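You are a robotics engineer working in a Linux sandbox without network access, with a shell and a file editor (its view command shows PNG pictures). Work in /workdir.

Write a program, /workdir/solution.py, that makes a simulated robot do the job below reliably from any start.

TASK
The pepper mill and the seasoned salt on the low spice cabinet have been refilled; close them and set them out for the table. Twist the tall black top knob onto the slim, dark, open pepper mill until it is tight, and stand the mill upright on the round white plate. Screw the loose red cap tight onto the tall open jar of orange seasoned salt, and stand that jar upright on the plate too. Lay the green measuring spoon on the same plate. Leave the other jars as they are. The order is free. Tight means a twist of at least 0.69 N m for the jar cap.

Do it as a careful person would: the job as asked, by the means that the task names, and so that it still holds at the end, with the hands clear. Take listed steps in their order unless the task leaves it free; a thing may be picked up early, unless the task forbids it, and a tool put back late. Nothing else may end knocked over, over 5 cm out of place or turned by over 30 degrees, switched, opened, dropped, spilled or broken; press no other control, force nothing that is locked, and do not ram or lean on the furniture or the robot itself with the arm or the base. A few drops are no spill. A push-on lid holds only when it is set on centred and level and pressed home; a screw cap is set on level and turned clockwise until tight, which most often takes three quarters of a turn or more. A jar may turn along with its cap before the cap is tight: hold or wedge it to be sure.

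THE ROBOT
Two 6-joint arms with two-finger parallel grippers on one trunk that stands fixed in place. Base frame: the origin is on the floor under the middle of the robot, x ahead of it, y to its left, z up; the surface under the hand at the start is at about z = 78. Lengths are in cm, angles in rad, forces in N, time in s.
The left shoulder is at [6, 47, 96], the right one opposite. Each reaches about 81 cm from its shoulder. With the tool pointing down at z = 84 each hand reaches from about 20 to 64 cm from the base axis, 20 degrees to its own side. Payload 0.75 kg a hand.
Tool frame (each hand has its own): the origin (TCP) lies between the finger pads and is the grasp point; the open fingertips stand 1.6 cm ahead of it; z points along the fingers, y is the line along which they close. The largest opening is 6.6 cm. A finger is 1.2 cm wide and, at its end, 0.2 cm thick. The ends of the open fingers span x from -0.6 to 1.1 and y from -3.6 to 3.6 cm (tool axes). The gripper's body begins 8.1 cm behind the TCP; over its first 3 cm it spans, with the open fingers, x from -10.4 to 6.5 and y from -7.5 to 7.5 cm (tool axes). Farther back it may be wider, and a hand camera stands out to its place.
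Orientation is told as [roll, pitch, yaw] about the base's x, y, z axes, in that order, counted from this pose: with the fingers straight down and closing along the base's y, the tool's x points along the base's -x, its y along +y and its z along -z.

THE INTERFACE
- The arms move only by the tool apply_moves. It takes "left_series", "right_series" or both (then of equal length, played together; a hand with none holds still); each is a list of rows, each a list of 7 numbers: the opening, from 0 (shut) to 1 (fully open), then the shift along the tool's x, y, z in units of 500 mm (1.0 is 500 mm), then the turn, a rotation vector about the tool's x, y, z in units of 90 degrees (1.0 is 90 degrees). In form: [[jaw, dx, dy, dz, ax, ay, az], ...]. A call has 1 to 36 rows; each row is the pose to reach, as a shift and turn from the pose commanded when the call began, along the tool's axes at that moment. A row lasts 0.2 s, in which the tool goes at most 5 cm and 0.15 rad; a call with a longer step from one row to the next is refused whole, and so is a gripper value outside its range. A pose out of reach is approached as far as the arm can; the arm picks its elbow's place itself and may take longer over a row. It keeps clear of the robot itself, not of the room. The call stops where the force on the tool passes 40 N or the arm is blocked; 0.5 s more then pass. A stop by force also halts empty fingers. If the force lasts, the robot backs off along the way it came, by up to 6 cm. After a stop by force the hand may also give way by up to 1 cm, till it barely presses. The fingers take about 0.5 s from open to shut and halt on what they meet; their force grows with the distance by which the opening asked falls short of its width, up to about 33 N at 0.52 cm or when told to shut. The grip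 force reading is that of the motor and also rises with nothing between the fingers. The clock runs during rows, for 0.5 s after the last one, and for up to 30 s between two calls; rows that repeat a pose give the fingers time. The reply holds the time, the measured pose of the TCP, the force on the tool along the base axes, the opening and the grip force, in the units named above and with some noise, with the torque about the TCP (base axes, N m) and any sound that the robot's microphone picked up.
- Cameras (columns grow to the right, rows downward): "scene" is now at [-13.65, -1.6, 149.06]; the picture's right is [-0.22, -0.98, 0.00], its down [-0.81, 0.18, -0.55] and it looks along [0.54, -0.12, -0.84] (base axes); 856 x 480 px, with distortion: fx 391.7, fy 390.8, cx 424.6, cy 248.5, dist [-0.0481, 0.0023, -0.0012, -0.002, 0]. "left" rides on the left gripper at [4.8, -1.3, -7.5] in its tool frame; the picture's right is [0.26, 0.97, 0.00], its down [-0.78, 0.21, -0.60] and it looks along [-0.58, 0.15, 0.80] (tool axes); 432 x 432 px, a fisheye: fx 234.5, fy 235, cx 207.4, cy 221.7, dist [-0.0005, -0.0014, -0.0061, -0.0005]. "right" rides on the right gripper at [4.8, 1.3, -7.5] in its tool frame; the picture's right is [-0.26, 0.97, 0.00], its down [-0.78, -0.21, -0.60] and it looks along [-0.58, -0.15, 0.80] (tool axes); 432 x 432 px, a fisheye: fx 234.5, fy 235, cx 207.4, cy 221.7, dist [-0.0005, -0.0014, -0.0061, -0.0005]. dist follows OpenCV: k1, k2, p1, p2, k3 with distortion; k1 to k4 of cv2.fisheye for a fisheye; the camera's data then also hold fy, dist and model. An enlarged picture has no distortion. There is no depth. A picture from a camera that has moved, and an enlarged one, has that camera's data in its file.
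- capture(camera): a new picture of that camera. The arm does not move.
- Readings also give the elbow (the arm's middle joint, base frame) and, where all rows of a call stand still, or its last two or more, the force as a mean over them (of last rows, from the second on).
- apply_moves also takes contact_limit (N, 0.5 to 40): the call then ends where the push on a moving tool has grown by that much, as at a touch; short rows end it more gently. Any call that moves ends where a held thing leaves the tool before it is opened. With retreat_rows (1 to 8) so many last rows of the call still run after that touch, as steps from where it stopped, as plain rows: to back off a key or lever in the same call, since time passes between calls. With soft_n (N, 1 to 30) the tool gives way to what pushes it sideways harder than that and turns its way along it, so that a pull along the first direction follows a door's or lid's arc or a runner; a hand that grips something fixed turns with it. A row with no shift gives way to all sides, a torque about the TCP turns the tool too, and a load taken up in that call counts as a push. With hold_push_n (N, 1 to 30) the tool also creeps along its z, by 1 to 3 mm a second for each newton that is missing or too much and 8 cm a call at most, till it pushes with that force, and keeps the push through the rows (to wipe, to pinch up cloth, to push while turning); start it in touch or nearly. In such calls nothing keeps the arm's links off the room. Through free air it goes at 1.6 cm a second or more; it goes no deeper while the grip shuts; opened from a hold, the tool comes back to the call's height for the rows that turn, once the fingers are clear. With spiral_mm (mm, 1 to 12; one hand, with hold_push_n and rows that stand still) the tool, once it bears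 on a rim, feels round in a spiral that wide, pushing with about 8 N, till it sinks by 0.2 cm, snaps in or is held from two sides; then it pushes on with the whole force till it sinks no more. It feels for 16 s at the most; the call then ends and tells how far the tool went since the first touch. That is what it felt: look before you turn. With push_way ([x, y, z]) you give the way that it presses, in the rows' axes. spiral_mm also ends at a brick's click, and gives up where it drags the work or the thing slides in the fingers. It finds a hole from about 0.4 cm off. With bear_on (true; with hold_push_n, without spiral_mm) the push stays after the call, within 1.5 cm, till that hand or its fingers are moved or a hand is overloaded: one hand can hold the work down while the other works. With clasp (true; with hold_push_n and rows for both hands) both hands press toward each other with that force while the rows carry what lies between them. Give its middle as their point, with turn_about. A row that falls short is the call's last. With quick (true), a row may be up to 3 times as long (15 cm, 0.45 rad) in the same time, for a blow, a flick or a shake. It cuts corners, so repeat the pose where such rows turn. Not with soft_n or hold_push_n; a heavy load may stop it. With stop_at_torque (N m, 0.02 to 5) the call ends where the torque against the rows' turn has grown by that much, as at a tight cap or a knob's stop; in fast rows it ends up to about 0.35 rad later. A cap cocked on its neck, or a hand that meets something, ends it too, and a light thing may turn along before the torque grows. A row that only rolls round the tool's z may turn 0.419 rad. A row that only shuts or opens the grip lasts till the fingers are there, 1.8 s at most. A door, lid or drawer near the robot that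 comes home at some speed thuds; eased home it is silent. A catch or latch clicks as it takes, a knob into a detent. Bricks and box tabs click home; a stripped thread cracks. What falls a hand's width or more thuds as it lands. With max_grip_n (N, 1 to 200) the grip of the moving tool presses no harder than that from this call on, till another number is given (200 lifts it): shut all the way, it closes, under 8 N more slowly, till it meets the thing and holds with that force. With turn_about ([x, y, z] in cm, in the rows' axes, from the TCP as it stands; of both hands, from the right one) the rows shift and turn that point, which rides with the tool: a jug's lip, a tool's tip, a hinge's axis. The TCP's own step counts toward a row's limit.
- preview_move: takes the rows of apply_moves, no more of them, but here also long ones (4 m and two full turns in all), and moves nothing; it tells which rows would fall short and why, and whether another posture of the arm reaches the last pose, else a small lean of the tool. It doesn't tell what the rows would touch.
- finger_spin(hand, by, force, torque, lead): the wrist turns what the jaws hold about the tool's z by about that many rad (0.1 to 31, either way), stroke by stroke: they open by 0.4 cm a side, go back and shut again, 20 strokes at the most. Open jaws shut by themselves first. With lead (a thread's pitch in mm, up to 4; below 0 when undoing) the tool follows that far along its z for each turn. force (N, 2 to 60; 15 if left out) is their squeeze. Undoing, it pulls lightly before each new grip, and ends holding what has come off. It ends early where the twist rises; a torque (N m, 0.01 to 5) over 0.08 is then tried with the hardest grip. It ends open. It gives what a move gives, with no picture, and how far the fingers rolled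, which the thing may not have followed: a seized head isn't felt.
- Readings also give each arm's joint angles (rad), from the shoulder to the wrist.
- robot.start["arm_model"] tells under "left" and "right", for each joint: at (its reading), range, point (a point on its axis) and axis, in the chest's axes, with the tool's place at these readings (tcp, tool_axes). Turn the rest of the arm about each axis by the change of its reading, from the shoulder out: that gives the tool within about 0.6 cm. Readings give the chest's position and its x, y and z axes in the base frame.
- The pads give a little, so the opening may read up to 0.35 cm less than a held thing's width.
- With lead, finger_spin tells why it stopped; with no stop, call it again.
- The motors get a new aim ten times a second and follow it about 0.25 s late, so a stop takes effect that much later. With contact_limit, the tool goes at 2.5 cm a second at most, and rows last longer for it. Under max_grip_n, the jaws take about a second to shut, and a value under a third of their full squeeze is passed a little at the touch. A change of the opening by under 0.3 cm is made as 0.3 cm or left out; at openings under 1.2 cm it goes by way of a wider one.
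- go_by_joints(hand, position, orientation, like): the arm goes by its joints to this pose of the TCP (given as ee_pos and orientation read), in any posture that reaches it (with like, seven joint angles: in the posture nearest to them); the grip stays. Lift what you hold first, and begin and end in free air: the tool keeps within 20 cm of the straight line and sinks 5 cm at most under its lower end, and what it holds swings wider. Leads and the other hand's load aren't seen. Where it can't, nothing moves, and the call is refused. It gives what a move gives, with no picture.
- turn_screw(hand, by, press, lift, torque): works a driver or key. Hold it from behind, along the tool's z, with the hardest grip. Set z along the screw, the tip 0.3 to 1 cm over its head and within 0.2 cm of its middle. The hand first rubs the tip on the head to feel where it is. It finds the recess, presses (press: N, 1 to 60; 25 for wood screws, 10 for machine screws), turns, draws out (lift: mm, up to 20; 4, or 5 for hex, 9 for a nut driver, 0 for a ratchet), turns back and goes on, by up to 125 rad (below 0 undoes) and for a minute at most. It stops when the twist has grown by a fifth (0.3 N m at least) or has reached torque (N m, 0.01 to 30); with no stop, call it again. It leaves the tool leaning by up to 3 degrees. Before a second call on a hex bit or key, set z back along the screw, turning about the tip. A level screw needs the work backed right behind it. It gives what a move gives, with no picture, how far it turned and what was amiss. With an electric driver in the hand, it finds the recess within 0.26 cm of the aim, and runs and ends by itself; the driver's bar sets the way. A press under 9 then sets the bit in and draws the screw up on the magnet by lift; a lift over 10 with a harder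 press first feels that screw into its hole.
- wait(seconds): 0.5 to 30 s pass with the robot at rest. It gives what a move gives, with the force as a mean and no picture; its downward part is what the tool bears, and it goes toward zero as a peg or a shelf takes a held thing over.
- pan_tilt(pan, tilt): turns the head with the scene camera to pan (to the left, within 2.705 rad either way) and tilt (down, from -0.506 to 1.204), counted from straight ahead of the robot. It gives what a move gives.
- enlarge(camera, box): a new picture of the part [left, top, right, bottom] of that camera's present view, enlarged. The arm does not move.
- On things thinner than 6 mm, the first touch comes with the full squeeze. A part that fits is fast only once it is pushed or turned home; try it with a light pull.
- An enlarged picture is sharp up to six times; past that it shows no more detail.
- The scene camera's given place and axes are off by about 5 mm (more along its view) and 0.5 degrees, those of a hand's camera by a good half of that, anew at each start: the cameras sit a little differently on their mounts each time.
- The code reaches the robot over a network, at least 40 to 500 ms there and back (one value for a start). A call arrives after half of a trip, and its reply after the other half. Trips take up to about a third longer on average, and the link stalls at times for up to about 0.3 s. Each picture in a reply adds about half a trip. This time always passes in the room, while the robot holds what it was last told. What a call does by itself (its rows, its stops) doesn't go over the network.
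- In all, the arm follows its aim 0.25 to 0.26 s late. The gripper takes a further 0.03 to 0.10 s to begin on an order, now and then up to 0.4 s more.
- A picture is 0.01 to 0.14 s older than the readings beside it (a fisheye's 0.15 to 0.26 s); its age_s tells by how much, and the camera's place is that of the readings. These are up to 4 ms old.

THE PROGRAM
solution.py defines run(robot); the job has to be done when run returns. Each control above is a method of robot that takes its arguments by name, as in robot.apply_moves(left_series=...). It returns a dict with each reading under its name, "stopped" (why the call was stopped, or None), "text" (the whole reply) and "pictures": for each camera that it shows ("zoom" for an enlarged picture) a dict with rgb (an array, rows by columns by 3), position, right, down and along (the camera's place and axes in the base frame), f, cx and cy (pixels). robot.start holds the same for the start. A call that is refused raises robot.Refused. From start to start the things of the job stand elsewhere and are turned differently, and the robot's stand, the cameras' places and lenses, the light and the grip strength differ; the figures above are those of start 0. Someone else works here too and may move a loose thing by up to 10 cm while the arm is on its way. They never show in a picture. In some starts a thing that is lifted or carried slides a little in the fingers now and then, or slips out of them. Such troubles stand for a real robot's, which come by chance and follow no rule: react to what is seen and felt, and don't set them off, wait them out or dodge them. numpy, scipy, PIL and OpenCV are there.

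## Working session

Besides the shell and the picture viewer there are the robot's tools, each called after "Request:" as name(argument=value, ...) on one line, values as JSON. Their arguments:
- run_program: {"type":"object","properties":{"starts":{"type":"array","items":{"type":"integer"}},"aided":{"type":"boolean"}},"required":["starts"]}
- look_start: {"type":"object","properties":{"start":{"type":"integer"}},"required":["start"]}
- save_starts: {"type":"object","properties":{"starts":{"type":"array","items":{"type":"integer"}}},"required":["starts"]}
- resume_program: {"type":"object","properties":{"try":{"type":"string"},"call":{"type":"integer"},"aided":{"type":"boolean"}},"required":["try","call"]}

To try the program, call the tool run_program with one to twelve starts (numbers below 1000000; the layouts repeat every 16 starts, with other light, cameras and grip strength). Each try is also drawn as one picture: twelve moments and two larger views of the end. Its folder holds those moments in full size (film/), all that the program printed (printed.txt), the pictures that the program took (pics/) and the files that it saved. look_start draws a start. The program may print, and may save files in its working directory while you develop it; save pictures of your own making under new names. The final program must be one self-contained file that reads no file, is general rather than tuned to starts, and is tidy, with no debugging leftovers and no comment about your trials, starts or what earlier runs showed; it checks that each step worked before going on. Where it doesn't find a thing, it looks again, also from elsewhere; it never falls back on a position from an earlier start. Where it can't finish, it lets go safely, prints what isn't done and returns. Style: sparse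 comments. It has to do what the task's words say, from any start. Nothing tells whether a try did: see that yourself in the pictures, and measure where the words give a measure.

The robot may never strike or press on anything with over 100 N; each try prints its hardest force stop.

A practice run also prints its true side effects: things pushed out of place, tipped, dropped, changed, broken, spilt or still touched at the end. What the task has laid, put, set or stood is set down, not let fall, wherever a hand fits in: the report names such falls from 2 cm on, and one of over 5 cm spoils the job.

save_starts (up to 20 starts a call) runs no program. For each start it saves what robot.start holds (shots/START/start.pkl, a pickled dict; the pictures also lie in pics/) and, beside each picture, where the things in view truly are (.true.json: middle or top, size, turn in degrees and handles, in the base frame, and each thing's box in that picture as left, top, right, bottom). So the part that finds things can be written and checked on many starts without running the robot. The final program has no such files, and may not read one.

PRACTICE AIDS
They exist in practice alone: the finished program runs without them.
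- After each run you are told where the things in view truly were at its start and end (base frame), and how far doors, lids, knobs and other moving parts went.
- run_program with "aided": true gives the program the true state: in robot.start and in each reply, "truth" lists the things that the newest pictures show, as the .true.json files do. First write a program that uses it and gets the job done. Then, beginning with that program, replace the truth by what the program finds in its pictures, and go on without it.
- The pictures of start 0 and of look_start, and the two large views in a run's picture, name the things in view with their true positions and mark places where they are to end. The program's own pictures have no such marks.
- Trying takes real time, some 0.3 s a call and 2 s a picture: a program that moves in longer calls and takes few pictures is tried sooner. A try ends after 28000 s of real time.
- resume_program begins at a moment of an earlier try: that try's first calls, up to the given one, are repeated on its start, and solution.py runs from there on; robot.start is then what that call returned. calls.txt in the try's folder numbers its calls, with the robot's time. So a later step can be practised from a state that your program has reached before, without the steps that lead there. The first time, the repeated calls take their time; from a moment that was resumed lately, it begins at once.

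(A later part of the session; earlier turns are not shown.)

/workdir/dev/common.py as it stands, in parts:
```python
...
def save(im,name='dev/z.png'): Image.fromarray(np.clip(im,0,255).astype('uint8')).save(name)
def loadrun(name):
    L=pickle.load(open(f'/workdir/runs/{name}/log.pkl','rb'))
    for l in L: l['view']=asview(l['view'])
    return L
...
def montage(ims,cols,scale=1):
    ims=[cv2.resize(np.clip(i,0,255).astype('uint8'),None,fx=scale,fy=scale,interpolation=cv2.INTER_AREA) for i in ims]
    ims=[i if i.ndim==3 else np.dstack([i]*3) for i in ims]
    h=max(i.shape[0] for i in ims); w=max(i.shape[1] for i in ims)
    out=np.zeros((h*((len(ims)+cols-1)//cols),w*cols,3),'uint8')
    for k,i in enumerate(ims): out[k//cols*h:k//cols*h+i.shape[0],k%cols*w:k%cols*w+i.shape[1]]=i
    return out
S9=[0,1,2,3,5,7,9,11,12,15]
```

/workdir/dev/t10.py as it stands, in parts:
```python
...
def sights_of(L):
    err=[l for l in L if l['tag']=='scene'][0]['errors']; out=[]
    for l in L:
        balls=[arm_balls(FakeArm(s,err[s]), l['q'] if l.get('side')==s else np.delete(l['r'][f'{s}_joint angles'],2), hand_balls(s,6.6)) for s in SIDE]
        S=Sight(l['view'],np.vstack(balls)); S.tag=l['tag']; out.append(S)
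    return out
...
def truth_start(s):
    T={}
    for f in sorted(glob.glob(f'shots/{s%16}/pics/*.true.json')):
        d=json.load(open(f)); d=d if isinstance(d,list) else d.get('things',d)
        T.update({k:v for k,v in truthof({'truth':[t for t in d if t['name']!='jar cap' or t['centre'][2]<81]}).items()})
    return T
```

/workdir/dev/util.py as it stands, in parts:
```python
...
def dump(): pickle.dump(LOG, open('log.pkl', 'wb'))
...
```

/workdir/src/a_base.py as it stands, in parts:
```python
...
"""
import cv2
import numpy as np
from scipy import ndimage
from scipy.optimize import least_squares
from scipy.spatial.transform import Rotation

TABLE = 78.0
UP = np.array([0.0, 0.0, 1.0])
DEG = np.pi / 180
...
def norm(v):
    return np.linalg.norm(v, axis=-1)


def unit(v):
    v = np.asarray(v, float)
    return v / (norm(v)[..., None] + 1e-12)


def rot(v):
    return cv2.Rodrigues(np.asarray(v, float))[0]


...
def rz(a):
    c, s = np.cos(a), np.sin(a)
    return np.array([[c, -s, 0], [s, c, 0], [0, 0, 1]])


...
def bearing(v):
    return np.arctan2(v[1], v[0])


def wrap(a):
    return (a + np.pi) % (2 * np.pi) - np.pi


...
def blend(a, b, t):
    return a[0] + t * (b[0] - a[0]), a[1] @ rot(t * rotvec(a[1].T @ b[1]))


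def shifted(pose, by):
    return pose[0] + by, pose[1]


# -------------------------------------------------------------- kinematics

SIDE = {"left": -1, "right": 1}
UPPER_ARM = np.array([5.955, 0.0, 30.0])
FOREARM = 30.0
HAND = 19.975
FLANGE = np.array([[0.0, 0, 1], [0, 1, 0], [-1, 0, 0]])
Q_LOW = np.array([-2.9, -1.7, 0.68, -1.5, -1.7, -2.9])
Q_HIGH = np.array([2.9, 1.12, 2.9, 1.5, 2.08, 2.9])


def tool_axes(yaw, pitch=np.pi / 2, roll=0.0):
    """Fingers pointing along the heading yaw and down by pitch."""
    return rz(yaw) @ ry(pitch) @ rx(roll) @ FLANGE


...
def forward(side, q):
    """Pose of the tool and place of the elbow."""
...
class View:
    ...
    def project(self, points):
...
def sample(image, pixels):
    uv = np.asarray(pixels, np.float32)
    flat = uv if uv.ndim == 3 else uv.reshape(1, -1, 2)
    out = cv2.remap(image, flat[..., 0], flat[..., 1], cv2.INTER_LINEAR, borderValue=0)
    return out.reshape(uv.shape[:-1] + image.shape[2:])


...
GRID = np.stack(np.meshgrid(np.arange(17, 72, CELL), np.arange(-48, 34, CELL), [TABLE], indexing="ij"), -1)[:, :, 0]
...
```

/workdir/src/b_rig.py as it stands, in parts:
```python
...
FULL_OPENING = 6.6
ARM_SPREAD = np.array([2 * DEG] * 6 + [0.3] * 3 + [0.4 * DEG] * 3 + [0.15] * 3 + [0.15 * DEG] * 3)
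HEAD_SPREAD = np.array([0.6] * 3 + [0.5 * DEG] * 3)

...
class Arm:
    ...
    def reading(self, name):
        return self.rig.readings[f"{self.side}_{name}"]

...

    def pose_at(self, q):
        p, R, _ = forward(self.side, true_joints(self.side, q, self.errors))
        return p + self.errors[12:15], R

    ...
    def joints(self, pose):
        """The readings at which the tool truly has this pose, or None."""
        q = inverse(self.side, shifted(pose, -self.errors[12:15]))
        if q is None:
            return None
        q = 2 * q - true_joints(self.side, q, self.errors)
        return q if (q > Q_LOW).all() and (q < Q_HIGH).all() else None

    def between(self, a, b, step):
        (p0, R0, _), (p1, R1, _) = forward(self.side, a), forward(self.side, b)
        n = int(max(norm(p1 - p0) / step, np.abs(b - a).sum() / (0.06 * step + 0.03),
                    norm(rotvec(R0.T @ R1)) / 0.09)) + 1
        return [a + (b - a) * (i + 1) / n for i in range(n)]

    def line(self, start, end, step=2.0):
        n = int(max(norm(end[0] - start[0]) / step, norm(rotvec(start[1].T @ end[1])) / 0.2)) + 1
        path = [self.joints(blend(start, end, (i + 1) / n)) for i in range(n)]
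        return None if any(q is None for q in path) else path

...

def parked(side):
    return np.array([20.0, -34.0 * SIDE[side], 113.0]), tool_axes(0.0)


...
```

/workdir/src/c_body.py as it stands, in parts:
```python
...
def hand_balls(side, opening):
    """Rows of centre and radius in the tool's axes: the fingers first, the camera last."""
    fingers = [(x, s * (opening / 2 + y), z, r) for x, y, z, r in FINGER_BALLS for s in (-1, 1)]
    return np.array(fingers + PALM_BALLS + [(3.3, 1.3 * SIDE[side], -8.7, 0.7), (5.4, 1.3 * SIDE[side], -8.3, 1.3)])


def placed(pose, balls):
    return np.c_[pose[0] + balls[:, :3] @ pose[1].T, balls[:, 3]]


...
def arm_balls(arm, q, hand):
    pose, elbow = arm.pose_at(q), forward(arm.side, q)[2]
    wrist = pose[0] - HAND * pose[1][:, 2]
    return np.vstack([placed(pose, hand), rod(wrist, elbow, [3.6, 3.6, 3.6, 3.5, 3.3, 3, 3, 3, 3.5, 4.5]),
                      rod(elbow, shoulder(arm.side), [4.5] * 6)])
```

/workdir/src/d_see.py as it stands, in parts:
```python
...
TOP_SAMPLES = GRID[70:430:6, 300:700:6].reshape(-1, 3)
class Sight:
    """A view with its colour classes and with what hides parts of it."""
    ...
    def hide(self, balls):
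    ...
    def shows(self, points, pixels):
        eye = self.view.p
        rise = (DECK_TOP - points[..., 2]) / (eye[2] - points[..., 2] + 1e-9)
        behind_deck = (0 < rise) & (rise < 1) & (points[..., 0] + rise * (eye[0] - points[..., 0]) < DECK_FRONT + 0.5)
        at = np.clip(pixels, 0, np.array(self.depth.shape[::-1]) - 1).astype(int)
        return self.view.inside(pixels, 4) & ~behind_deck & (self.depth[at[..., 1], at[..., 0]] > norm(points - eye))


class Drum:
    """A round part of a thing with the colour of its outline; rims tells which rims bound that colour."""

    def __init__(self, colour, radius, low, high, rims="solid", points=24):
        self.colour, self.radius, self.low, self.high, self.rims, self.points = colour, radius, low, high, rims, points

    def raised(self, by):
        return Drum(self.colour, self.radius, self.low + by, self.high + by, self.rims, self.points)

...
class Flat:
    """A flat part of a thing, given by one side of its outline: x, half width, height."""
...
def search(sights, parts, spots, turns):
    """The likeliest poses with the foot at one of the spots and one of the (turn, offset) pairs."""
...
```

View /workdir/dev/z.png

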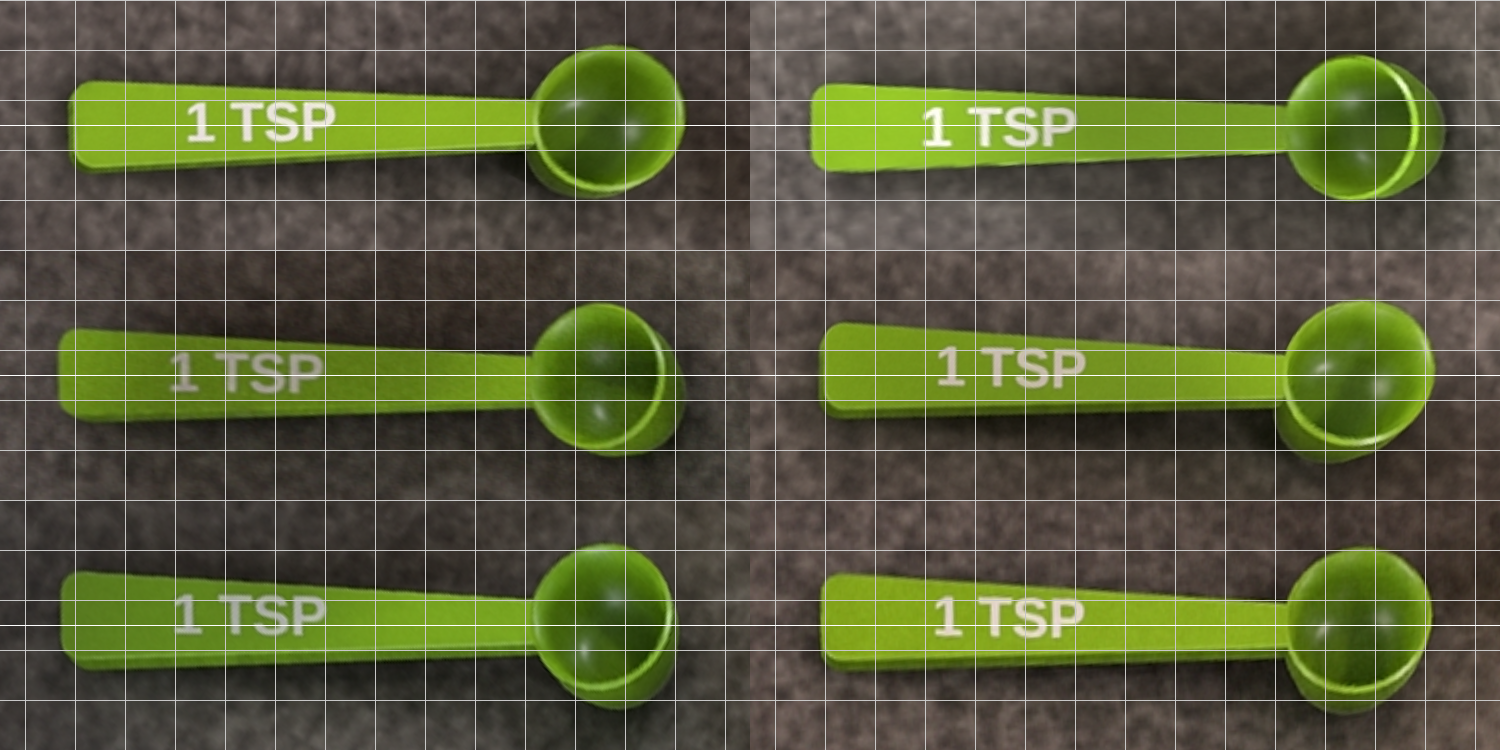

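```bash
cd /workdir; cat > src/e_world.py <<'EOF'


# --------------------------------------------------------------- the things

def spoon_side():
    handle = [(x, 0.61 - 0.044 * x) for x in np.arange(-5.6, 3, 0.6)]
    bowl = [(4.62 - 1.4 * np.cos(a), 1.4 * np.sin(a)) for a in np.linspace(0.8, 3.0, 7)]
    return [(x, y, 0.8 + 0.11 * x) for x, y in [(-6.1, 0.15), (-6.1, 0.55)] + handle + bowl]


class Thing:
    """Something of the job. Its pose is that of the middle of its foot, with z along its axis."""

    def __init__(self, name, radius, height, parts, marks=()):
        self.name, self.radius, self.height = name, radius, height
        self.body, self.marks = parts, list(marks)
        self.pose = self.top = self.hand = self.grip = None
        self.tight = False

    @property
    def parts(self):
        return self.body + ([part.raised(self.seat) for part in self.top.body] if self.top else self.marks)

    @property
    def balls(self):
        if isinstance(self.body[0], Flat):
            return rod([-5.3, 0, 0.3], [4.6, 0, 0.8], [0.9] * 9 + [1.5])
        count = int(self.height / self.radius * 1.5) + 1
        low = min(self.radius, self.height / 2)
        return rod(low * UP, (self.height - low) * UP, [self.radius * 1.05] * count)

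    @property
    def upright(self):
        return self.pose[1][2, 2] > np.cos(12 * DEG)

    def distance(self, points):
        local = (points - self.pose[0]) @ self.pose[1]
        if isinstance(self.body[0], Flat):
            return (norm(local[..., None, :] - self.balls[:, :3]) - self.balls[:, 3]).min(-1)
        side, end = norm(local[..., :2]) - self.radius, np.abs(local[..., 2] - self.height / 2) - self.height / 2 - 0.2
        return np.hypot(np.maximum(side, 0), np.maximum(end, 0)) + np.minimum(np.maximum(side, end), 0)


class Vessel(Thing):
    """A jar for a screw top. seat: height of the top's lower rim when on. waist: where to hold it."""

    def __init__(self, name, radius, height, parts, marks, seat, waist):
        super().__init__(name, radius, height, parts, marks)
        self.seat, self.waist = seat, waist


PLATE_PROFILE = ([0, 6, 8, 13.5], [0.55, 0.6, 1.6, 2.55])
SPOTS = GRID[30:480:4, 80:780:4].reshape(-1, 3)
FLOOR_STEP = 0.5
FLOOR = GRID[::5, ::5]
TALLEST = 22.0


class World:
    """What stands where, and how much room that leaves."""

    def __init__(self):
        self.plate = Thing("plate", 13.5, 2.5, [Drum("pale", 13.48, 2.5, 2.5, points=60)])
        self.jar = Vessel("salt jar", 2.82, 16.8, [Drum("orange", 2.84, 3.5, 10.5, "none")],
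                          [Drum("pale", 2.22, 16.8, 16.8)], 14.9, 8.5)
        self.mill = Vessel("pepper mill", 1.88, 12.4, [Drum("red", 1.89, 6.15, 7.39, "band")],
                           [Drum("dark", 1.65, 8.5, 8.77, "top")], 9.2, 6.3)
        self.cap = Thing("red cap", 2.53, 2.3, [Drum("red", 2.525, 0.07, 2.26)])
        self.knob = Thing("knob", 1.665, 3.6, [Drum("dark", 1.665, 0.1, 3.5)])
        self.spoon = Thing("spoon", 0.57, 1.5, [Flat("green", spoon_side())])
        self.things = [self.plate, self.jar, self.mill, self.cap, self.knob, self.spoon]
        self.clutter = self.edge = self.back = None

    def standing(self, but=()):
        return [t for t in self.things if t.pose is not None and not t.hand and t is not self.plate and t not in but]

    def balls(self, but=()):
        return [ball for t in self.standing(but) if t is not self.spoon for ball in placed(t.pose, t.balls)]

    def ground(self, points, widen=0.0):
        """Height of the cabinet top or the plate under these points."""
        if self.plate.pose is None:
            return TABLE + 0 * points[..., 0]
        out = norm(points[..., :2] - self.plate.pose[0][:2])
        return TABLE + (out < self.plate.radius + widen) * np.interp(out + widen, *PLATE_PROFILE)

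    def lookup(self, field, points):
        cells = (points[..., :2] - FLOOR[0, 0, :2]) / FLOOR_STEP
        inside = np.clip(cells, 0, np.array(field.shape) - 1)
        return sample(field, inside[..., ::-1]), norm(cells - inside) * FLOOR_STEP

    def map_clutter(self, view):
        """Find the extent of the cabinet top, and the places on it that aren't seen to be free."""
        rgb = np.log(cv2.GaussianBlur(view.rgb.astype(np.float32), (0, 0), 1.5) + 8)
        tone = rgb - np.median(sample(rgb, view.project(TOP_SAMPLES)), 0)
        light = tone.mean(2)
        bare = ((np.ptp(tone, axis=2) < 0.17) & (light > -0.9) & (light < 0.42)).astype(np.uint8)
        bare = cv2.morphologyEx(bare, cv2.MORPH_OPEN, np.ones((7, 7)))
        pixels = view.project(FLOOR)
        labels = ndimage.label((sample(bare, pixels) > 0) & Sight(view).shows(FLOOR, pixels))[0]
        cells = np.argwhere(labels == np.bincount(labels[labels > 0]).argmax())
        top = cv2.fillConvexPoly(np.zeros(labels.shape, np.uint8), cv2.convexHull(cells[:, ::-1].astype(np.int32)), 1)
        self.edge = (ndimage.distance_transform_edt(np.pad(top, 1))[1:-1, 1:-1] * FLOOR_STEP).astype(np.float32)
        self.back = FLOOR[..., 0][self.edge > 0].max()
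        for thing in self.things:
            if thing.pose is not None:
                balls = rod(0 * UP, 2 * UP, [14.3] * 2) if thing is self.plate else thing.balls + [0, 0, 0, 1.0]
                flat = [1, 1, 0] if thing is self.plate else 1
                hull = placed(thing.pose, balls)[:, None, :3] + balls[:, 3, None, None] * BALL_POINTS * flat
                cv2.fillConvexPoly(bare, cv2.convexHull(view.project(hull.reshape(-1, 3)).astype(np.int32)), 1)
        taken = self.edge > 1
        for height in (0, 1, 2, 3):
            taken &= sample(bare, view.project(FLOOR + height * UP)) == 0
        taken = ndimage.binary_opening(taken, np.ones((3, 3)))
        self.clutter = (ndimage.distance_transform_edt(~taken) * FLOOR_STEP - 0.5).astype(np.float32)

    def room(self, balls, but=()):
        """For each ball, the room it has beyond a safe margin: from the ground, and from all else."""
        p, r = balls[..., :3], balls[..., 3]
        x, z = p[..., 0], p[..., 2]
        near, beyond = self.lookup(self.clutter, p)
        gaps = [np.hypot(np.maximum(np.hypot(near, beyond), 0), np.maximum(z - TABLE - TALLEST, 0)) - 1.3,
                np.hypot(np.maximum(x - DECK_FRONT, 0), np.maximum(z - DECK_TOP, 0)) - 1.0,
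                np.minimum(self.back - x, np.hypot(np.maximum(self.back - 7 - x, 0), np.maximum(TABLE + 19 - z, 0))) - 1.0]
        gaps += [thing.distance(p) - 0.8 for thing in self.standing(but)]
        return z - self.ground(p, r / 2) - r - 0.7, np.min(gaps, 0) - r


BALL_POINTS = unit([(x, y, z) for x in range(-2, 3) for y in range(-2, 3) for z in range(-2, 3) if x or y or z])
EOF
cat > dev/t14.py <<'EOF'
exec(open('dev/t10.py').read())
stand=np.array([1,1,.001,1e-4,1e-4,1e-4]); ims=[]
import time
for s in S9:
    L=loadrun(f'009_start{s}'); S=sights_of(L); T=truth_start(s); W=World()
    use=[x for x in S if x.tag in('wide','hand')]; line=f'{s}'
    for th,n in zip(W.things,('plate','salt','mill','cap','knob','spoon')):
        turns=[(rz(a*DEG),0) for a in range(0,360,6)] if n=='spoon' else [(np.eye(3),0)]
        t=time.time(); f=search(use,th.parts,SPOTS if n!='plate' else SPOTS[::7],turns)
        pose,share,count=fit(use,th.parts,f[0][1],stand+[0,0,0,0,0,0.2*(n=='spoon')],reach=1.0 if n=='plate' else 0.6)
        th.pose=pose
        line+=f' | {n} {f[0][0]:.2f} {share:.2f} {np.round((pose[0]-T[n]["centre"])[:2],1)} {time.time()-t:.1f}s'
        if n!='plate' and n!='spoon':
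            for x in use: x.hide(placed(pose,th.balls))
    print(line, f"yaw err {wrap(bearing(pose[1][:,0])-T['spoon']['yaw']*DEG)/DEG:.1f}")
    V=use[-1].view; W.map_clutter(V)
    im=sample(V.rgb,V.project(GRID)).copy(); up=lambda a:cv2.resize(a.astype('uint8'),im.shape[1::-1],interpolation=cv2.INTER_NEAREST)>0
    im[up(W.clutter<0)]=im[up(W.clutter<0)]*0.5+[120,0,120]; im[up(W.edge<=0)]=im[up(W.edge<=0)]*0.5+[0,0,100]
    ims.append(im[::-1,::-1]); print('   back',W.back)
    pickle.dump((W.clutter,W.edge,W.back,[t.pose for t in W.things]),open(f'dev/world{s}.pkl','wb'))
save(montage(ims,4,0.55))
EOF
python3 dev/t14.py
```

```text
0 | plate 0.15 0.90 [0.1 0.5] 0.8s | salt 0.69 0.77 [-0.1  0.3] 0.3s | mill 0.48 0.58 [0.1 0.3] 0.3s | cap 0.83 0.78 [-0.2  0.3] 0.2s | knob 0.71 0.97 [0.1 0.2] 1.2s | spoon 0.57 0.69 [0.4 0.1] 3.4s yaw err 0.4
   back 71.50000000000077
1 | plate 0.25 0.94 [-0.5  0.5] 0.6s | salt 0.75 0.85 [-0.5  0.3] 0.3s | mill 0.48 0.59 [-0.4  0.3] 0.3s | cap 0.75 0.91 [-0.6  0.2] 0.1s | knob 0.67 0.88 [-0.5  0.2] 1.1s | spoon 0.62 0.70 [-0.3  0.2] 3.3s yaw err 1.6
   back 71.50000000000077
2 | plate 0.32 0.94 [0.4 0.5] 0.8s | salt 0.66 0.75 [0.4 0.3] 0.3s | mill 0.50 0.61 [0.5 0.4] 0.3s | cap 0.82 0.80 [0.3 0.3] 0.2s | knob 0.58 0.81 [0.4 0.3] 0.7s | spoon 0.60 0.85 [0.8 0.4] 3.5s yaw err -0.2
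   back 71.50000000000077
3 | plate 0.22 0.93 [-0.6 -0.5] 0.7s | salt 0.56 0.70 [-0.4 -0.4] 0.4s | mill 0.51 0.60 [-0.6 -0.2] 0.3s | cap 0.85 0.86 [-0.4 -0.3] 0.1s | knob 0.77 0.95 [-0.5 -0.2] 1.1s | spoon 0.55 0.86 [-0.6 -0.3] 3.7s yaw err -0.2
   back 71.50000000000077
5 | plate 0.26 0.95 [0.2 0.1] 0.7s | salt 0.67 0.74 [0.1 0. ] 0.5s | mill 0.51 0.67 [0.2 0.1] 0.3s | cap 0.77 0.84 [0.1 0.1] 0.2s | knob 0.80 0.98 [0.2 0. ] 0.9s | spoon 0.64 0.87 [0.2 0. ] 3.6s yaw err -0.3
   back 71.50000000000077
7 | plate 0.21 0.91 [0.2 0.5] 0.7s | salt 0.69 0.74 [0.2 0.4] 0.3s | mill 0.51 0.60 [0.3 0.4] 0.3s | cap 0.75 0.84 [0.2 0.4] 0.1s | knob 0.76 0.96 [0.2 0.4] 0.7s | spoon 0.56 0.86 [0.4 0.3] 3.8s yaw err 0.5
   back 71.50000000000077
9 | plate 0.19 0.95 [-0.1  0.1] 0.7s | salt 0.66 0.76 [-0.1  0.1] 0.3s | mill 0.50 0.59 [-0.1  0.2] 0.3s | cap 0.87 0.88 [-0.1  0.1] 0.1s | knob 0.65 0.90 [-0.1  0.1] 1.2s | spoon 0.65 0.79 [-0.1  0.2] 3.4s yaw err 0.8
   back 71.50000000000077
11 | plate 0.61 0.87 [ 0.1 -0.5] 0.6s | salt 0.67 0.79 [ 0.1 -0.3] 0.4s | mill 0.43 0.57 [ 0.  -0.1] 0.3s | cap 0.75 0.76 [ 0.3 -0.1] 0.2s | knob 0.73 0.95 [ 0.1 -0.2] 1.1s | spoon 0.59 0.66 [-0.1 -0.1] 3.2s yaw err -0.1
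   back 71.50000000000077
12 | plate 0.29 0.94 [-0.1  0.7] 0.7s | salt 0.64 0.74 [-0.3  0.5] 0.4s | mill 0.54 0.60 [0.  0.5] 0.3s | cap 0.82 0.88 [-0.3  0.4] 0.1s | knob 0.73 0.94 [-0.1  0.4] 0.9s | spoon 0.59 0.73 [0.1 0.5] 3.2s yaw err 1.1
   back 71.50000000000077
15 | plate 0.20 0.93 [0.2 0.8] 0.7s | salt 0.72 0.81 [0.2 0.6] 0.3s | mill 0.37 0.54 [0.2 0.6] 0.3s | cap 0.83 0.85 [0.1 0.6] 0.2s | knob 0.64 0.79 [0.3 0.6] 0.7s | spoon 0.55 0.79 [0.5 0.5] 3.4s yaw err 0.7
   back 71.50000000000077
```

View /workdir/dev/z.png

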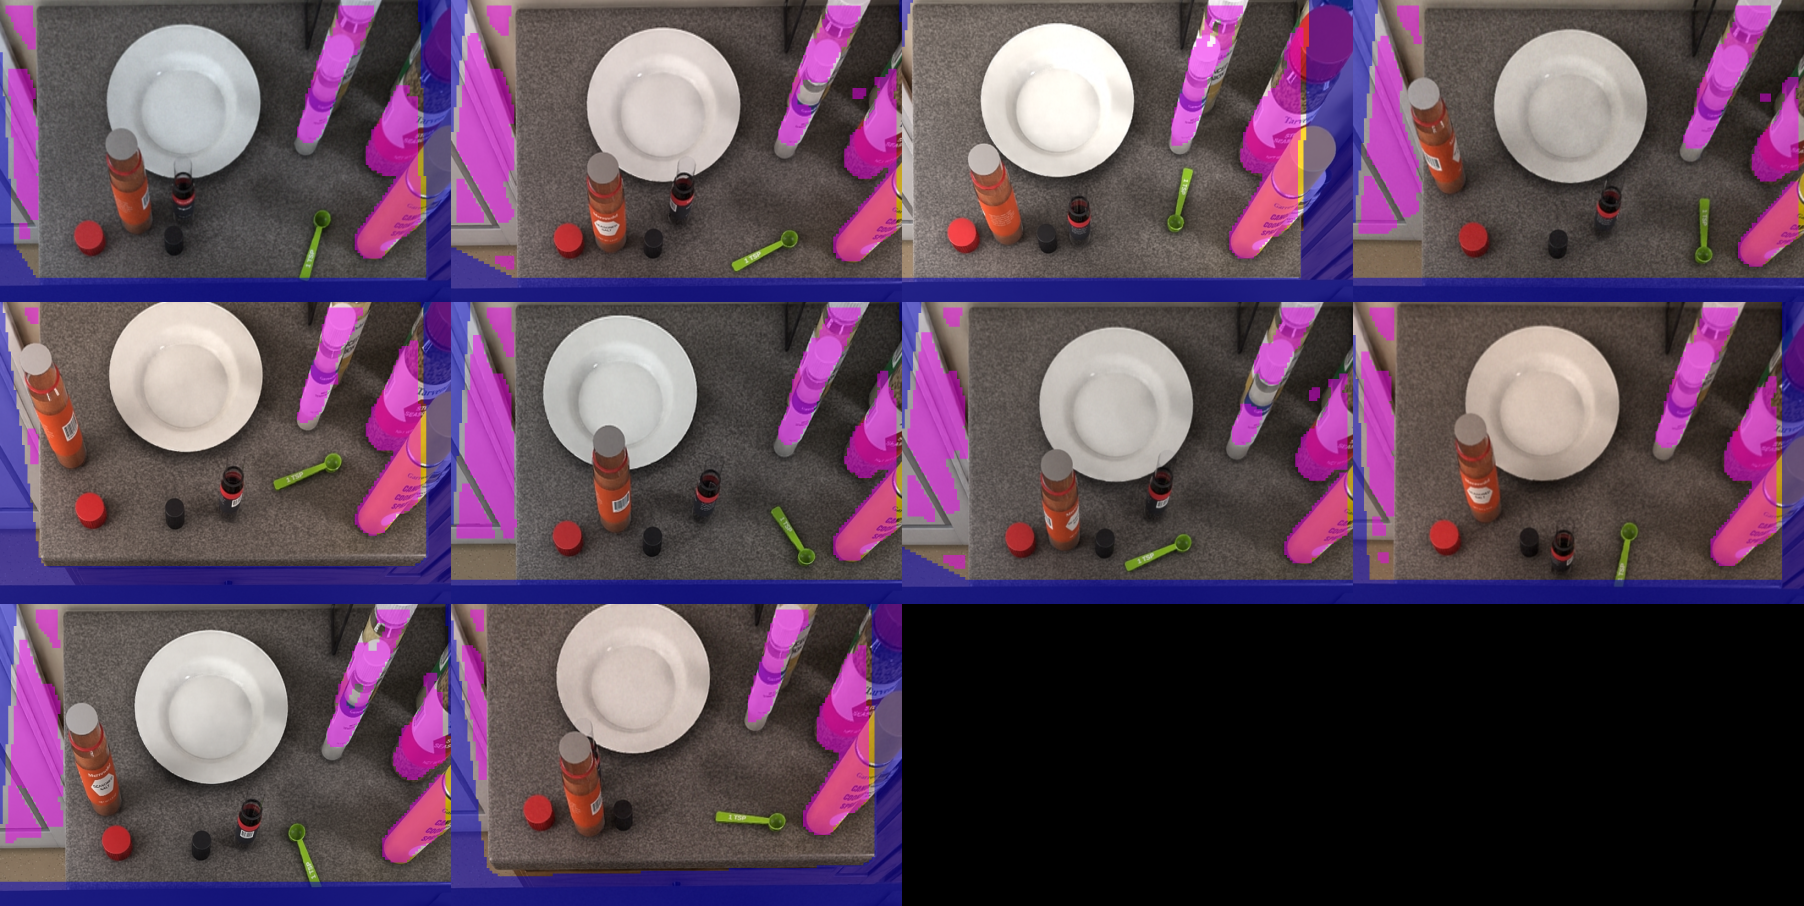

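```bash
cd /workdir; cat > dev/t15.py <<'EOF'
exec(open('dev/t10.py').read())
ims=[]
for s in (0,2,5,7,11,12):
    L=loadrun(f'009_start{s}'); V=[l['view'] for l in L if l['tag']=='wide'][0]
    rgb=np.log(V.rgb.astype(np.float32)+8); g=rgb.mean(2)
    fine=cv2.GaussianBlur(g,(0,0),1.0)-cv2.GaussianBlur(g,(0,0),3)
    gx,gy=cv2.Sobel(fine,-1,1,0),cv2.Sobel(fine,-1,0,1)
    a,b,c=(cv2.GaussianBlur(v,(0,0),4) for v in (gx*gx,gx*gy,gy*gy))
    d=np.hypot((a-c)/2,b); lo=np.sqrt(np.maximum((a+c)/2-d,1e-12)); hi=np.sqrt((a+c)/2+d)
    ref=np.median(sample(lo,V.project(TOP_SAMPLES))); print(ref)
    ims.append(np.dstack([hi/ref*40,lo/ref*128,lo/ref*128]))
save(montage(ims,2,0.9))
EOF
python3 dev/t15.py
```

```text
0.13920555
0.15580443
0.17617846
0.17226064
0.13827246
0.17014347
```

View /workdir/dev/z.png

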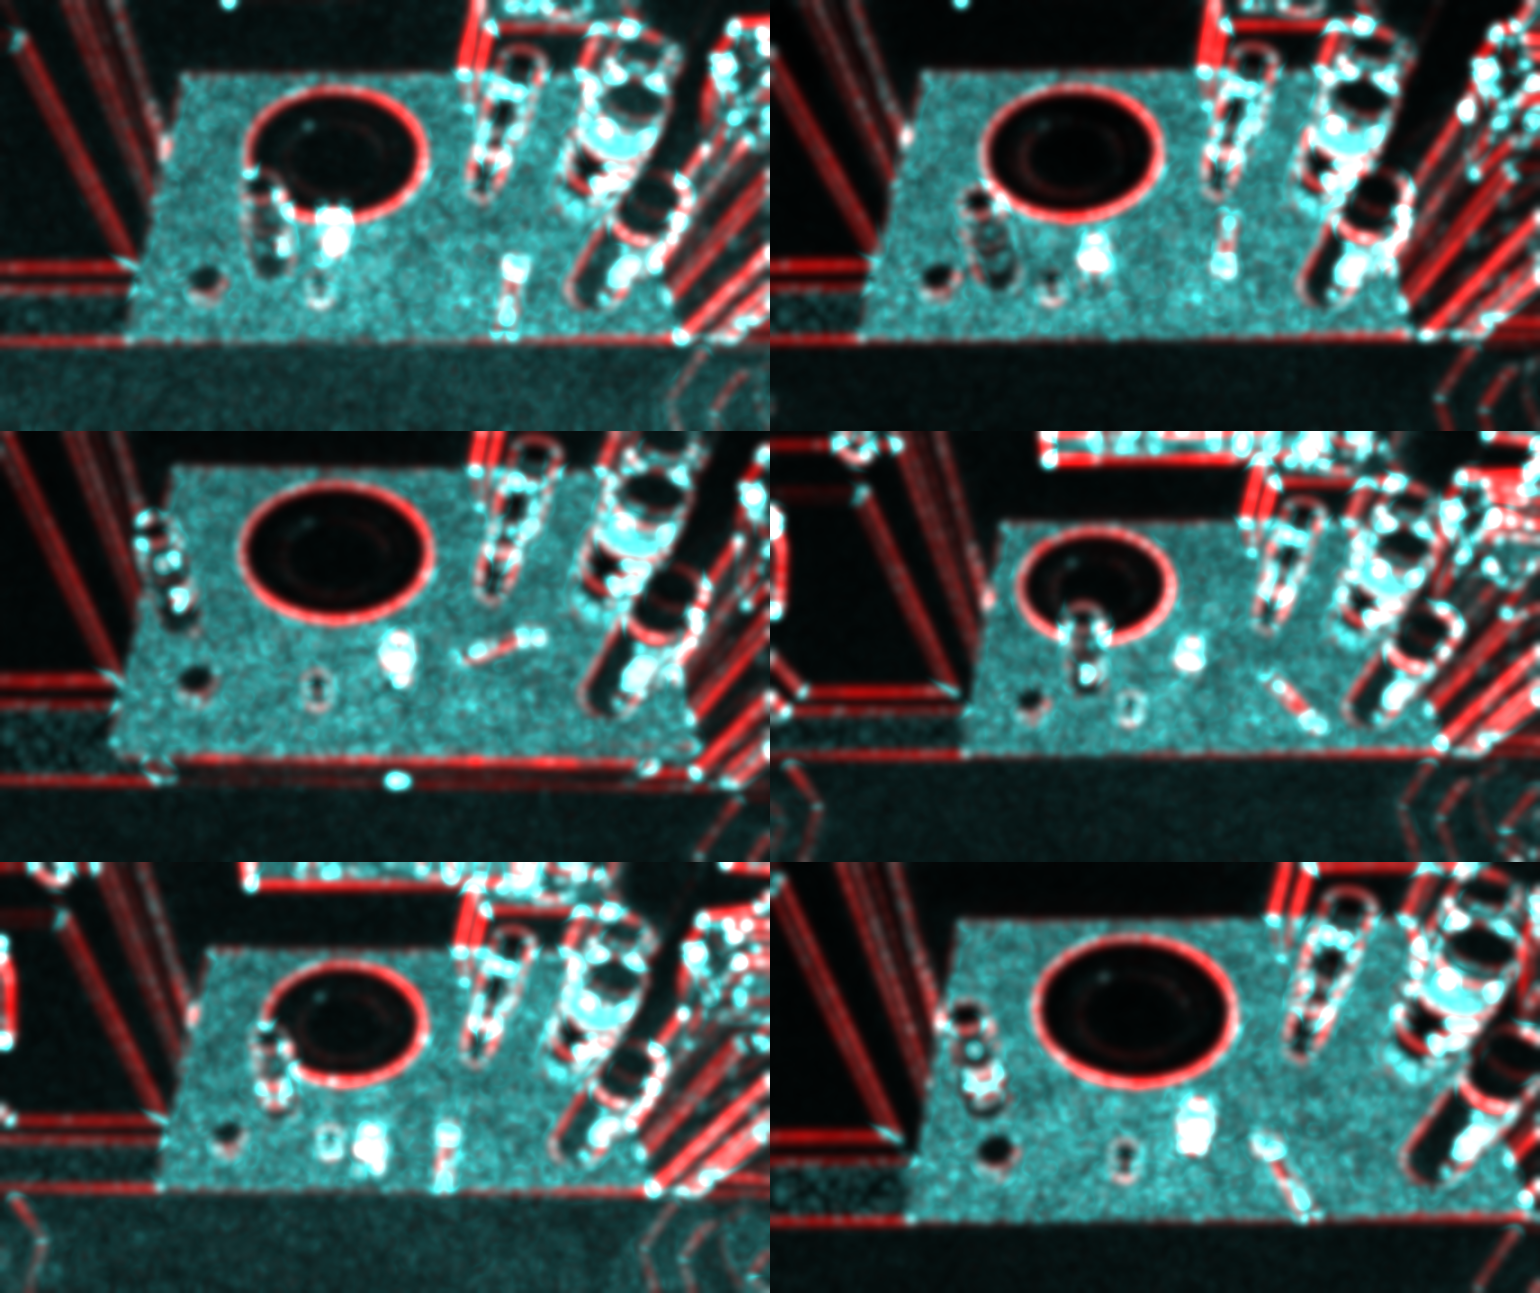

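```bash
cd /workdir; python3 - <<'EOF'
import re
s=open('src/e_world.py').read()
a=s.index("        rgb = np.log(cv2.GaussianBlur(view.rgb"); b=s.index("        pixels = view.project(FLOOR)")
s=s[:a]+"        bare = bare_top(view)\n"+s[b:]
s=s.replace("FLOOR = GRID[::5, ::5]\n","FLOOR = np.stack(np.meshgrid(np.arange(16, 82, FLOOR_STEP), np.arange(-56, 38, FLOOR_STEP), [TABLE], indexing=\"ij\"), -1)[:, :, 0]\n")
s=s.replace("rod(0 * UP, 2 * UP, [14.3] * 2) if thing is self.plate else thing.balls + [0, 0, 0, 1.0]","rod(0 * UP, 2.5 * UP, [15.5] * 2) if thing is self.plate else thing.balls + [0, 0, 0, 2.0]")
s=s.replace("taken = ndimage.binary_opening(taken, np.ones((3, 3)))","taken = ndimage.binary_opening(taken, np.ones((5, 5)))")
s=s.replace("* FLOOR_STEP - 0.5).astype","* FLOOR_STEP).astype")
open('src/e_world.py','w').write(s)
s=open('src/d_see.py').read()
s=s.replace('''class Drum:''','''def bare_top(view):
    """The pixels that have the colour and the even grain of the cabinet top."""
    rgb, samples = np.log(view.rgb.astype(np.float32) + 8), view.project(TOP_SAMPLES)
    tone = cv2.GaussianBlur(rgb, (0, 0), 1.5) - np.median(sample(rgb, samples), 0)
    fine = cv2.GaussianBlur(rgb.mean(2), (0, 0), 1.0) - cv2.GaussianBlur(rgb.mean(2), (0, 0), 3)
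    gx, gy = cv2.Sobel(fine, -1, 1, 0), cv2.Sobel(fine, -1, 0, 1)
    a, b, c = (cv2.GaussianBlur(v, (0, 0), 3.5) for v in (gx * gx, gx * gy, gy * gy))
    weak, strong = (a + c) / 2 - np.hypot((a - c) / 2, b), (a + c) / 2 + np.hypot((a - c) / 2, b)
    usual = np.median(sample(weak, samples))
    bare = (np.ptp(tone, axis=2) < 0.22) & (tone.mean(2) < 0.55) & (weak > 0.3 * usual) & (strong < 5 * usual)
    return cv2.morphologyEx(bare.astype(np.uint8), cv2.MORPH_OPEN, np.ones((7, 7)))


class Drum:''')
open('src/d_see.py','w').write(s)
EOF
cat > dev/t16.py <<'EOF'
exec(open('dev/t10.py').read())
ims=[]
for s in S9:
    L=loadrun(f'009_start{s}'); V=[l['view'] for l in L if l['tag']=='wide'][0]; W=World()
    P=pickle.load(open(f'dev/world{s}.pkl','rb'))[3]
    for t,p in zip(W.things,P): t.pose=p
    W.map_clutter(V); print(W.back,end=' ')
    pickle.dump((W.clutter,W.edge,W.back,P),open(f'dev/world{s}.pkl','wb'))
    F=cv2.resize(FLOOR,None,fx=2.4,fy=2.4); im=sample(V.rgb,V.project(F)).copy(); up=lambda a:cv2.resize(a.astype('uint8'),im.shape[1::-1],interpolation=cv2.INTER_NEAREST)>0
    im[up(W.clutter<=0)]=im[up(W.clutter<=0)]*0.5+[120,0,120]; im[up(W.edge<=0)]=im[up(W.edge<=0)]*0.5+[0,0,100]
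    im=im[::-1,::-1].copy()
    for n,t in truth_start(s).items():
        if n not in('salt','mill','cap','knob','spoon','plate') and t['foot_top_z'][0]<79:
            c=(np.array(t['centre'][:2])-FLOOR[0,0,:2])*4.8; cv2.circle(im,(int(im.shape[1]-c[1]),int(im.shape[0]-c[0])),int(t['size'][0]*2.4),(0,255,0),1)
    ims.append(im)
save(montage(ims,4))
EOF
python3 dev/t16.py
```

```text
73.0 71.5 72.0 71.0 77.0 72.5 71.5 72.0 71.5 77.5 
```

View /workdir/dev/z.png

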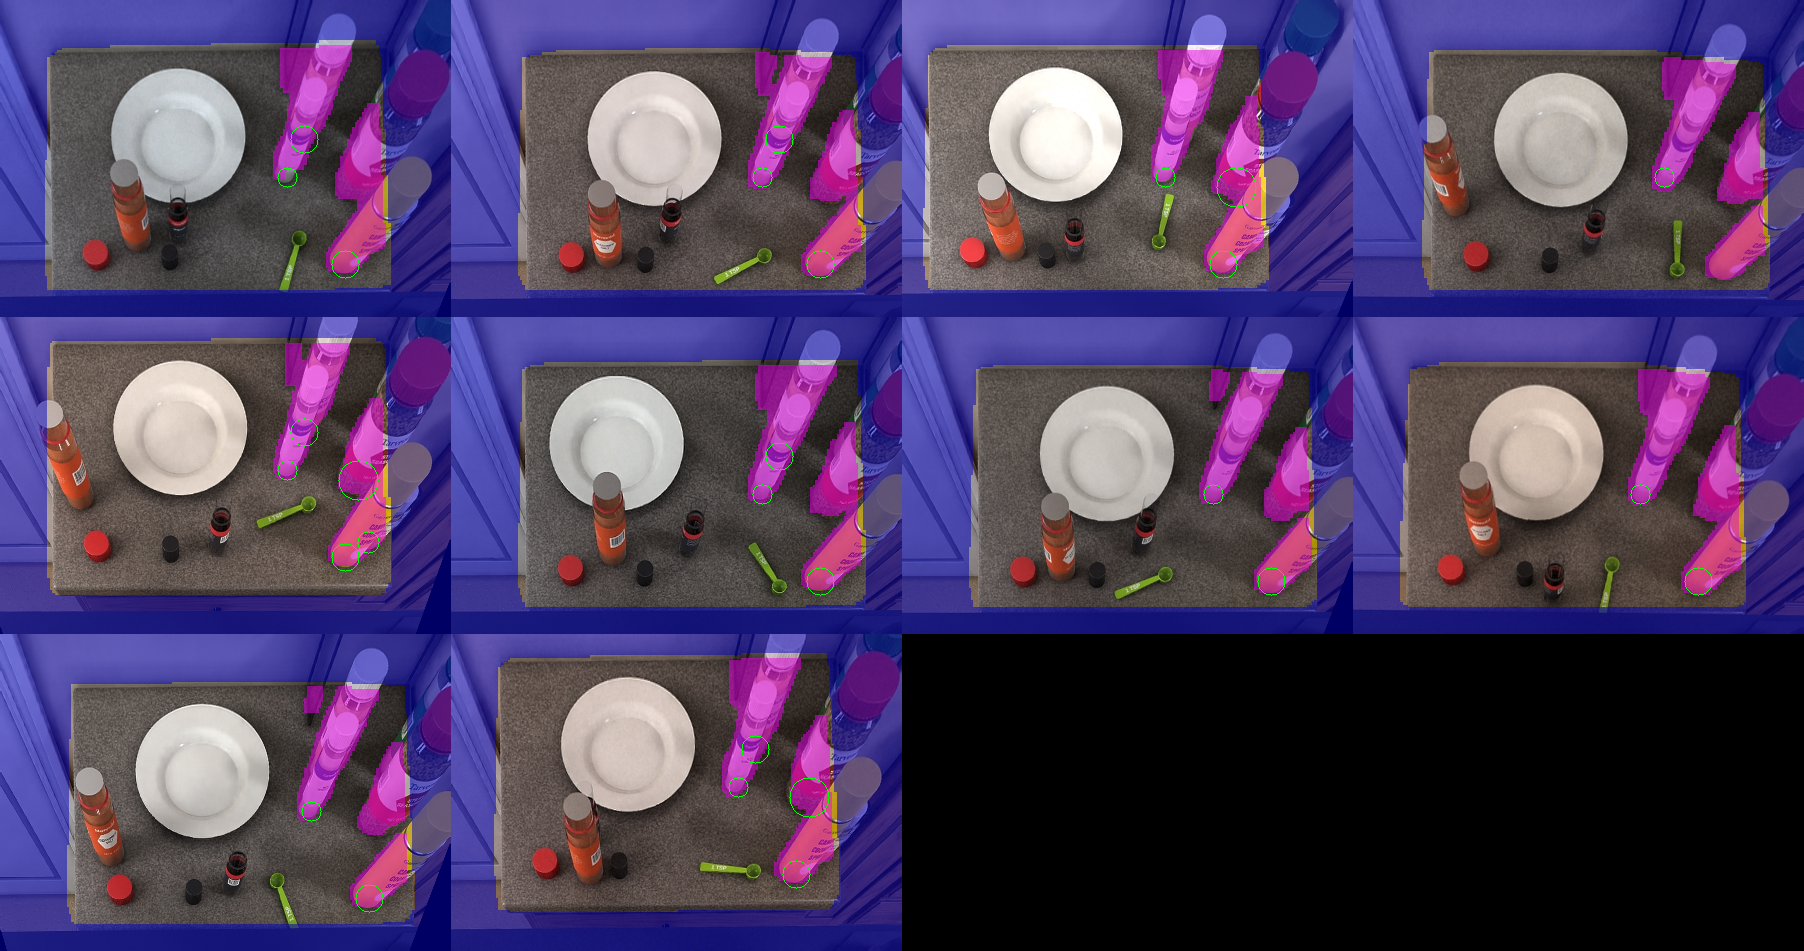

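```bash
cd /workdir; python3 - <<'EOF'
s=open('src/a_base.py').read()
s=s.replace('''def shifted(pose, by):
    return pose[0] + by, pose[1]
''','''def shifted(pose, by):
    return pose[0] + by, pose[1]


def backed(pose, by):
    return shifted(pose, -by * pose[1][:, 2])


def turned(pose, R, about):
    return about + R @ (pose[0] - about), R @ pose[1]


def compose(a, b):
    return a[0] + a[1] @ b[0], a[1] @ b[1]


def invert(a):
    return -a[1].T @ a[0], a[1].T
''')
s=s.replace("import cv2\n","import itertools\n\nimport cv2\n",1).replace("from scipy.spatial.transform","from scipy.sparse.csgraph import dijkstra\nfrom scipy.spatial.transform")
open('src/a_base.py','w').write(s)

s=open('src/b_rig.py').read()
s=s.replace("HEAD_SPREAD = np.array([0.6] * 3 + [0.5 * DEG] * 3)","HEAD_SPREAD = np.array([0.5, 0.5, 1.2] + [0.6 * DEG] * 3)")
s=s.replace("+ [0.15] * 3 + [0.15 * DEG] * 3)","+ [0.15, 0.15, 0.25] + [0.15 * DEG] * 3)")
a=s.index("def parked(side)")
s=s[:a].rstrip()+"\n"
open('src/b_rig.py','w').write(s)

s=open('src/e_world.py').read()
s=s.replace("np.minimum(self.back - x, np.hypot(np.maximum(self.back - 7 - x, 0), np.maximum(TABLE + 19 - z, 0))) - 1.0]",
 "np.minimum(self.back - 2 - x, np.hypot(np.maximum(self.back - 12 - x, 0), np.maximum(TABLE + 20 - z, 0))) - 1.0]")
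s=s.replace("np.maximum(z - TABLE - TALLEST, 0)) - 1.3,","np.maximum(z - TABLE - TALLEST, 0)) - 0.7,")
s=s.replace("np.maximum(np.hypot(near, beyond), 0)","np.hypot(near, beyond)")
open('src/e_world.py','w').write(s)
EOF
cat > src/f_plan.py <<'EOF'


# ----------------------------------------------------------------- planning

PAD = np.array([0.15, 0.0, 0.7])
YAWS = np.arange(0, 360, 15) * DEG
AWAY = 7.0
BASES = np.array([[6.0, 47.0, 88.0, 10.0], [6.0, -47.0, 88.0, 10.0]])


def parked(side):
    return np.array([20.0, -34.0 * SIDE[side], 113.0]), tool_axes(0.0)


def pinch(point, yaw, pitch):
    """The tool's pose with the middle of its pads at a point."""
    R = tool_axes(yaw, pitch)
    return point - R @ PAD, R


def gap_between(balls, others):
    return (norm(balls[..., None, :3] - others[:, :3]) - others[:, 3]).min(-1) - balls[..., 3]


def cheapest(options):
    return min(options, key=lambda option: option[0], default=(np.inf, None))


class Planner:
    """Rates poses and finds ways for one arm, with a given opening and load, while the other stands still."""

    def __init__(self, world, arm, opening, load=None, grip=None, other=None):
        self.world, self.arm = world, arm
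        self.hand = hand_balls(arm.side, opening)
        self.bare = len(self.hand)
        self.moving = [load] if load else []
        if load:
            self.hand = np.vstack([self.hand, placed(grip, load.balls)])
        self.other = arm.partner.balls if other is None else other

    def slack(self, path, touching=None):
        """The least room at each of these joint readings; the fingers and the load may touch one thing."""
        balls = np.array([arm_balls(self.arm, q, self.hand) for q in path])
        floor, rest = self.world.room(balls, self.moving + [touching])
        if touching:
            floor[:, :N_FINGER_BALLS] += np.where(floor[:, :N_FINGER_BALLS] > -0.8, 3, 0)
            floor[:, self.bare:len(self.hand)] = 9
            if touching in self.world.standing(self.moving):
                palm = balls[:, N_FINGER_BALLS:self.bare]
                rest[:, 0] = np.minimum(rest[:, 0], (touching.distance(palm[..., :3]) - palm[..., 3]).min(1) - 0.3)
        robot = np.minimum(gap_between(balls, self.other).min(1) - 1.5, gap_between(balls[:, :-8], BASES).min(1))
        return np.minimum(np.minimum(floor, rest).min(1), robot)

    def rate(self, poses, touching):
        """The cost of working at these poses: it grows in tight room and in awkward postures."""
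        path = [self.arm.joints(pose) for pose in poses]
        if any(q is None for q in path):
            return np.inf
        path = np.array(path)
        if np.abs(path - path[0]).max() > 1.3 or np.abs(path[:, 4]).min() < 0.12:
            return np.inf
        slack = self.slack(path, touching).min()
        if slack < 0:
            return np.inf
        return (max(2 - slack, 0) ** 2 + 8 * max(1.1 - path[:, 2].min(), 0) + 0.7 * np.abs(path[:, 3]).max() ** 2
                + 0.1 * np.abs(path[:, 5]).max() + 6 * max(0.4 - np.abs(path[:, 4]).min(), 0))

    def leg(self, a, b, level):
        if not level:
            return [a] + self.arm.between(a, b, 2.0)
        path = self.arm.line(self.arm.pose_at(a), self.arm.pose_at(b), 1.5)
        return None if path is None or np.abs(np.diff([a] + path, axis=0)).max() > 0.45 else [a] + path

    def route(self, goal, level=False):
        """Legs from where the arm is to a pose, by way of random poses if need be; level keeps the load upright."""
        arm, start = self.arm, self.arm.pose
        nodes = [arm.q, arm.joints(goal)]
        if nodes[1] is None:
            return None
        end_slack, rng, legs = self.slack(nodes), np.random.default_rng(0), {}

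        def free(path, want):
            places = np.array([forward(arm.side, q)[0] for q in path])
            ends = np.stack([norm(places - forward(arm.side, q)[0]) + 8 * np.abs(np.array(path) - q).max(1) for q in nodes[:2]], 1)
            return (self.slack(path) >= np.minimum(want, (end_slack - 0.2 + 0.25 * want * np.maximum(ends - 2, 0)).min(1))).all()

        for count, want, rise in ((0, 1.5, 0), (14, 1.5, 2), (40, 1.0, 8), (60, 0.3, 14), (120, 0.0, 24)):
            for _ in range(6 * count):
                t = np.clip(rng.uniform(-0.3, 1.3), 0, 1)
                p, R = blend(start, goal, t)
                p = p + rng.normal(size=3) * [1, 1, 0] * rng.uniform(0, 10) + rng.uniform(0, rise if level else 24) * UP
                R = rz(rng.normal() * 0.4) @ R if level else R @ rot(rng.normal(size=3) * rng.uniform(0, 0.4))
                q = arm.joints((p, R))
                if len(nodes) < count and q is not None and self.slack([q])[0] > want:
                    nodes.append(q)
            places = np.array([np.r_[forward(arm.side, q)[0], 8 * q] for q in nodes])
            lengths = norm(places[:, None] - places) + 4
            for _ in range(4 * count + 1):
                before = dijkstra(np.where([[legs.get((i, j, want), 1) is None for j in range(len(nodes))] for i in range(len(nodes))], 0, lengths),
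                                  indices=0, return_predecessors=True)[1]
                if before[1] < 0:
                    break
                chain = [1]
                while chain[0]:
                    chain.insert(0, before[chain[0]])
                for i, j in zip(chain, chain[1:]):
                    if (i, j, want) not in legs:
                        path = self.leg(nodes[i], nodes[j], level)
                        legs[i, j, want] = path if path and free(path, want) else None
                    if legs[i, j, want] is None:
                        break
                else:
                    return [legs[i, j, want] for i, j in zip(chain, chain[1:])]
        return None
EOF
python3 - <<'EOF'
s=open('/workdir/src/b_rig.py').read()
s=s.replace('''    def pose_at(self, q):''','''    @property
    def partner(self):
        return next(arm for arm in self.rig.arms.values() if arm is not self)

    @property
    def balls(self):
        return arm_balls(self, self.q, hand_balls(self.side, self.reading("opening")))

    def pose_at(self, q):''')
open('/workdir/src/b_rig.py','w').write(s)
EOF
```

```text
(no output)
```

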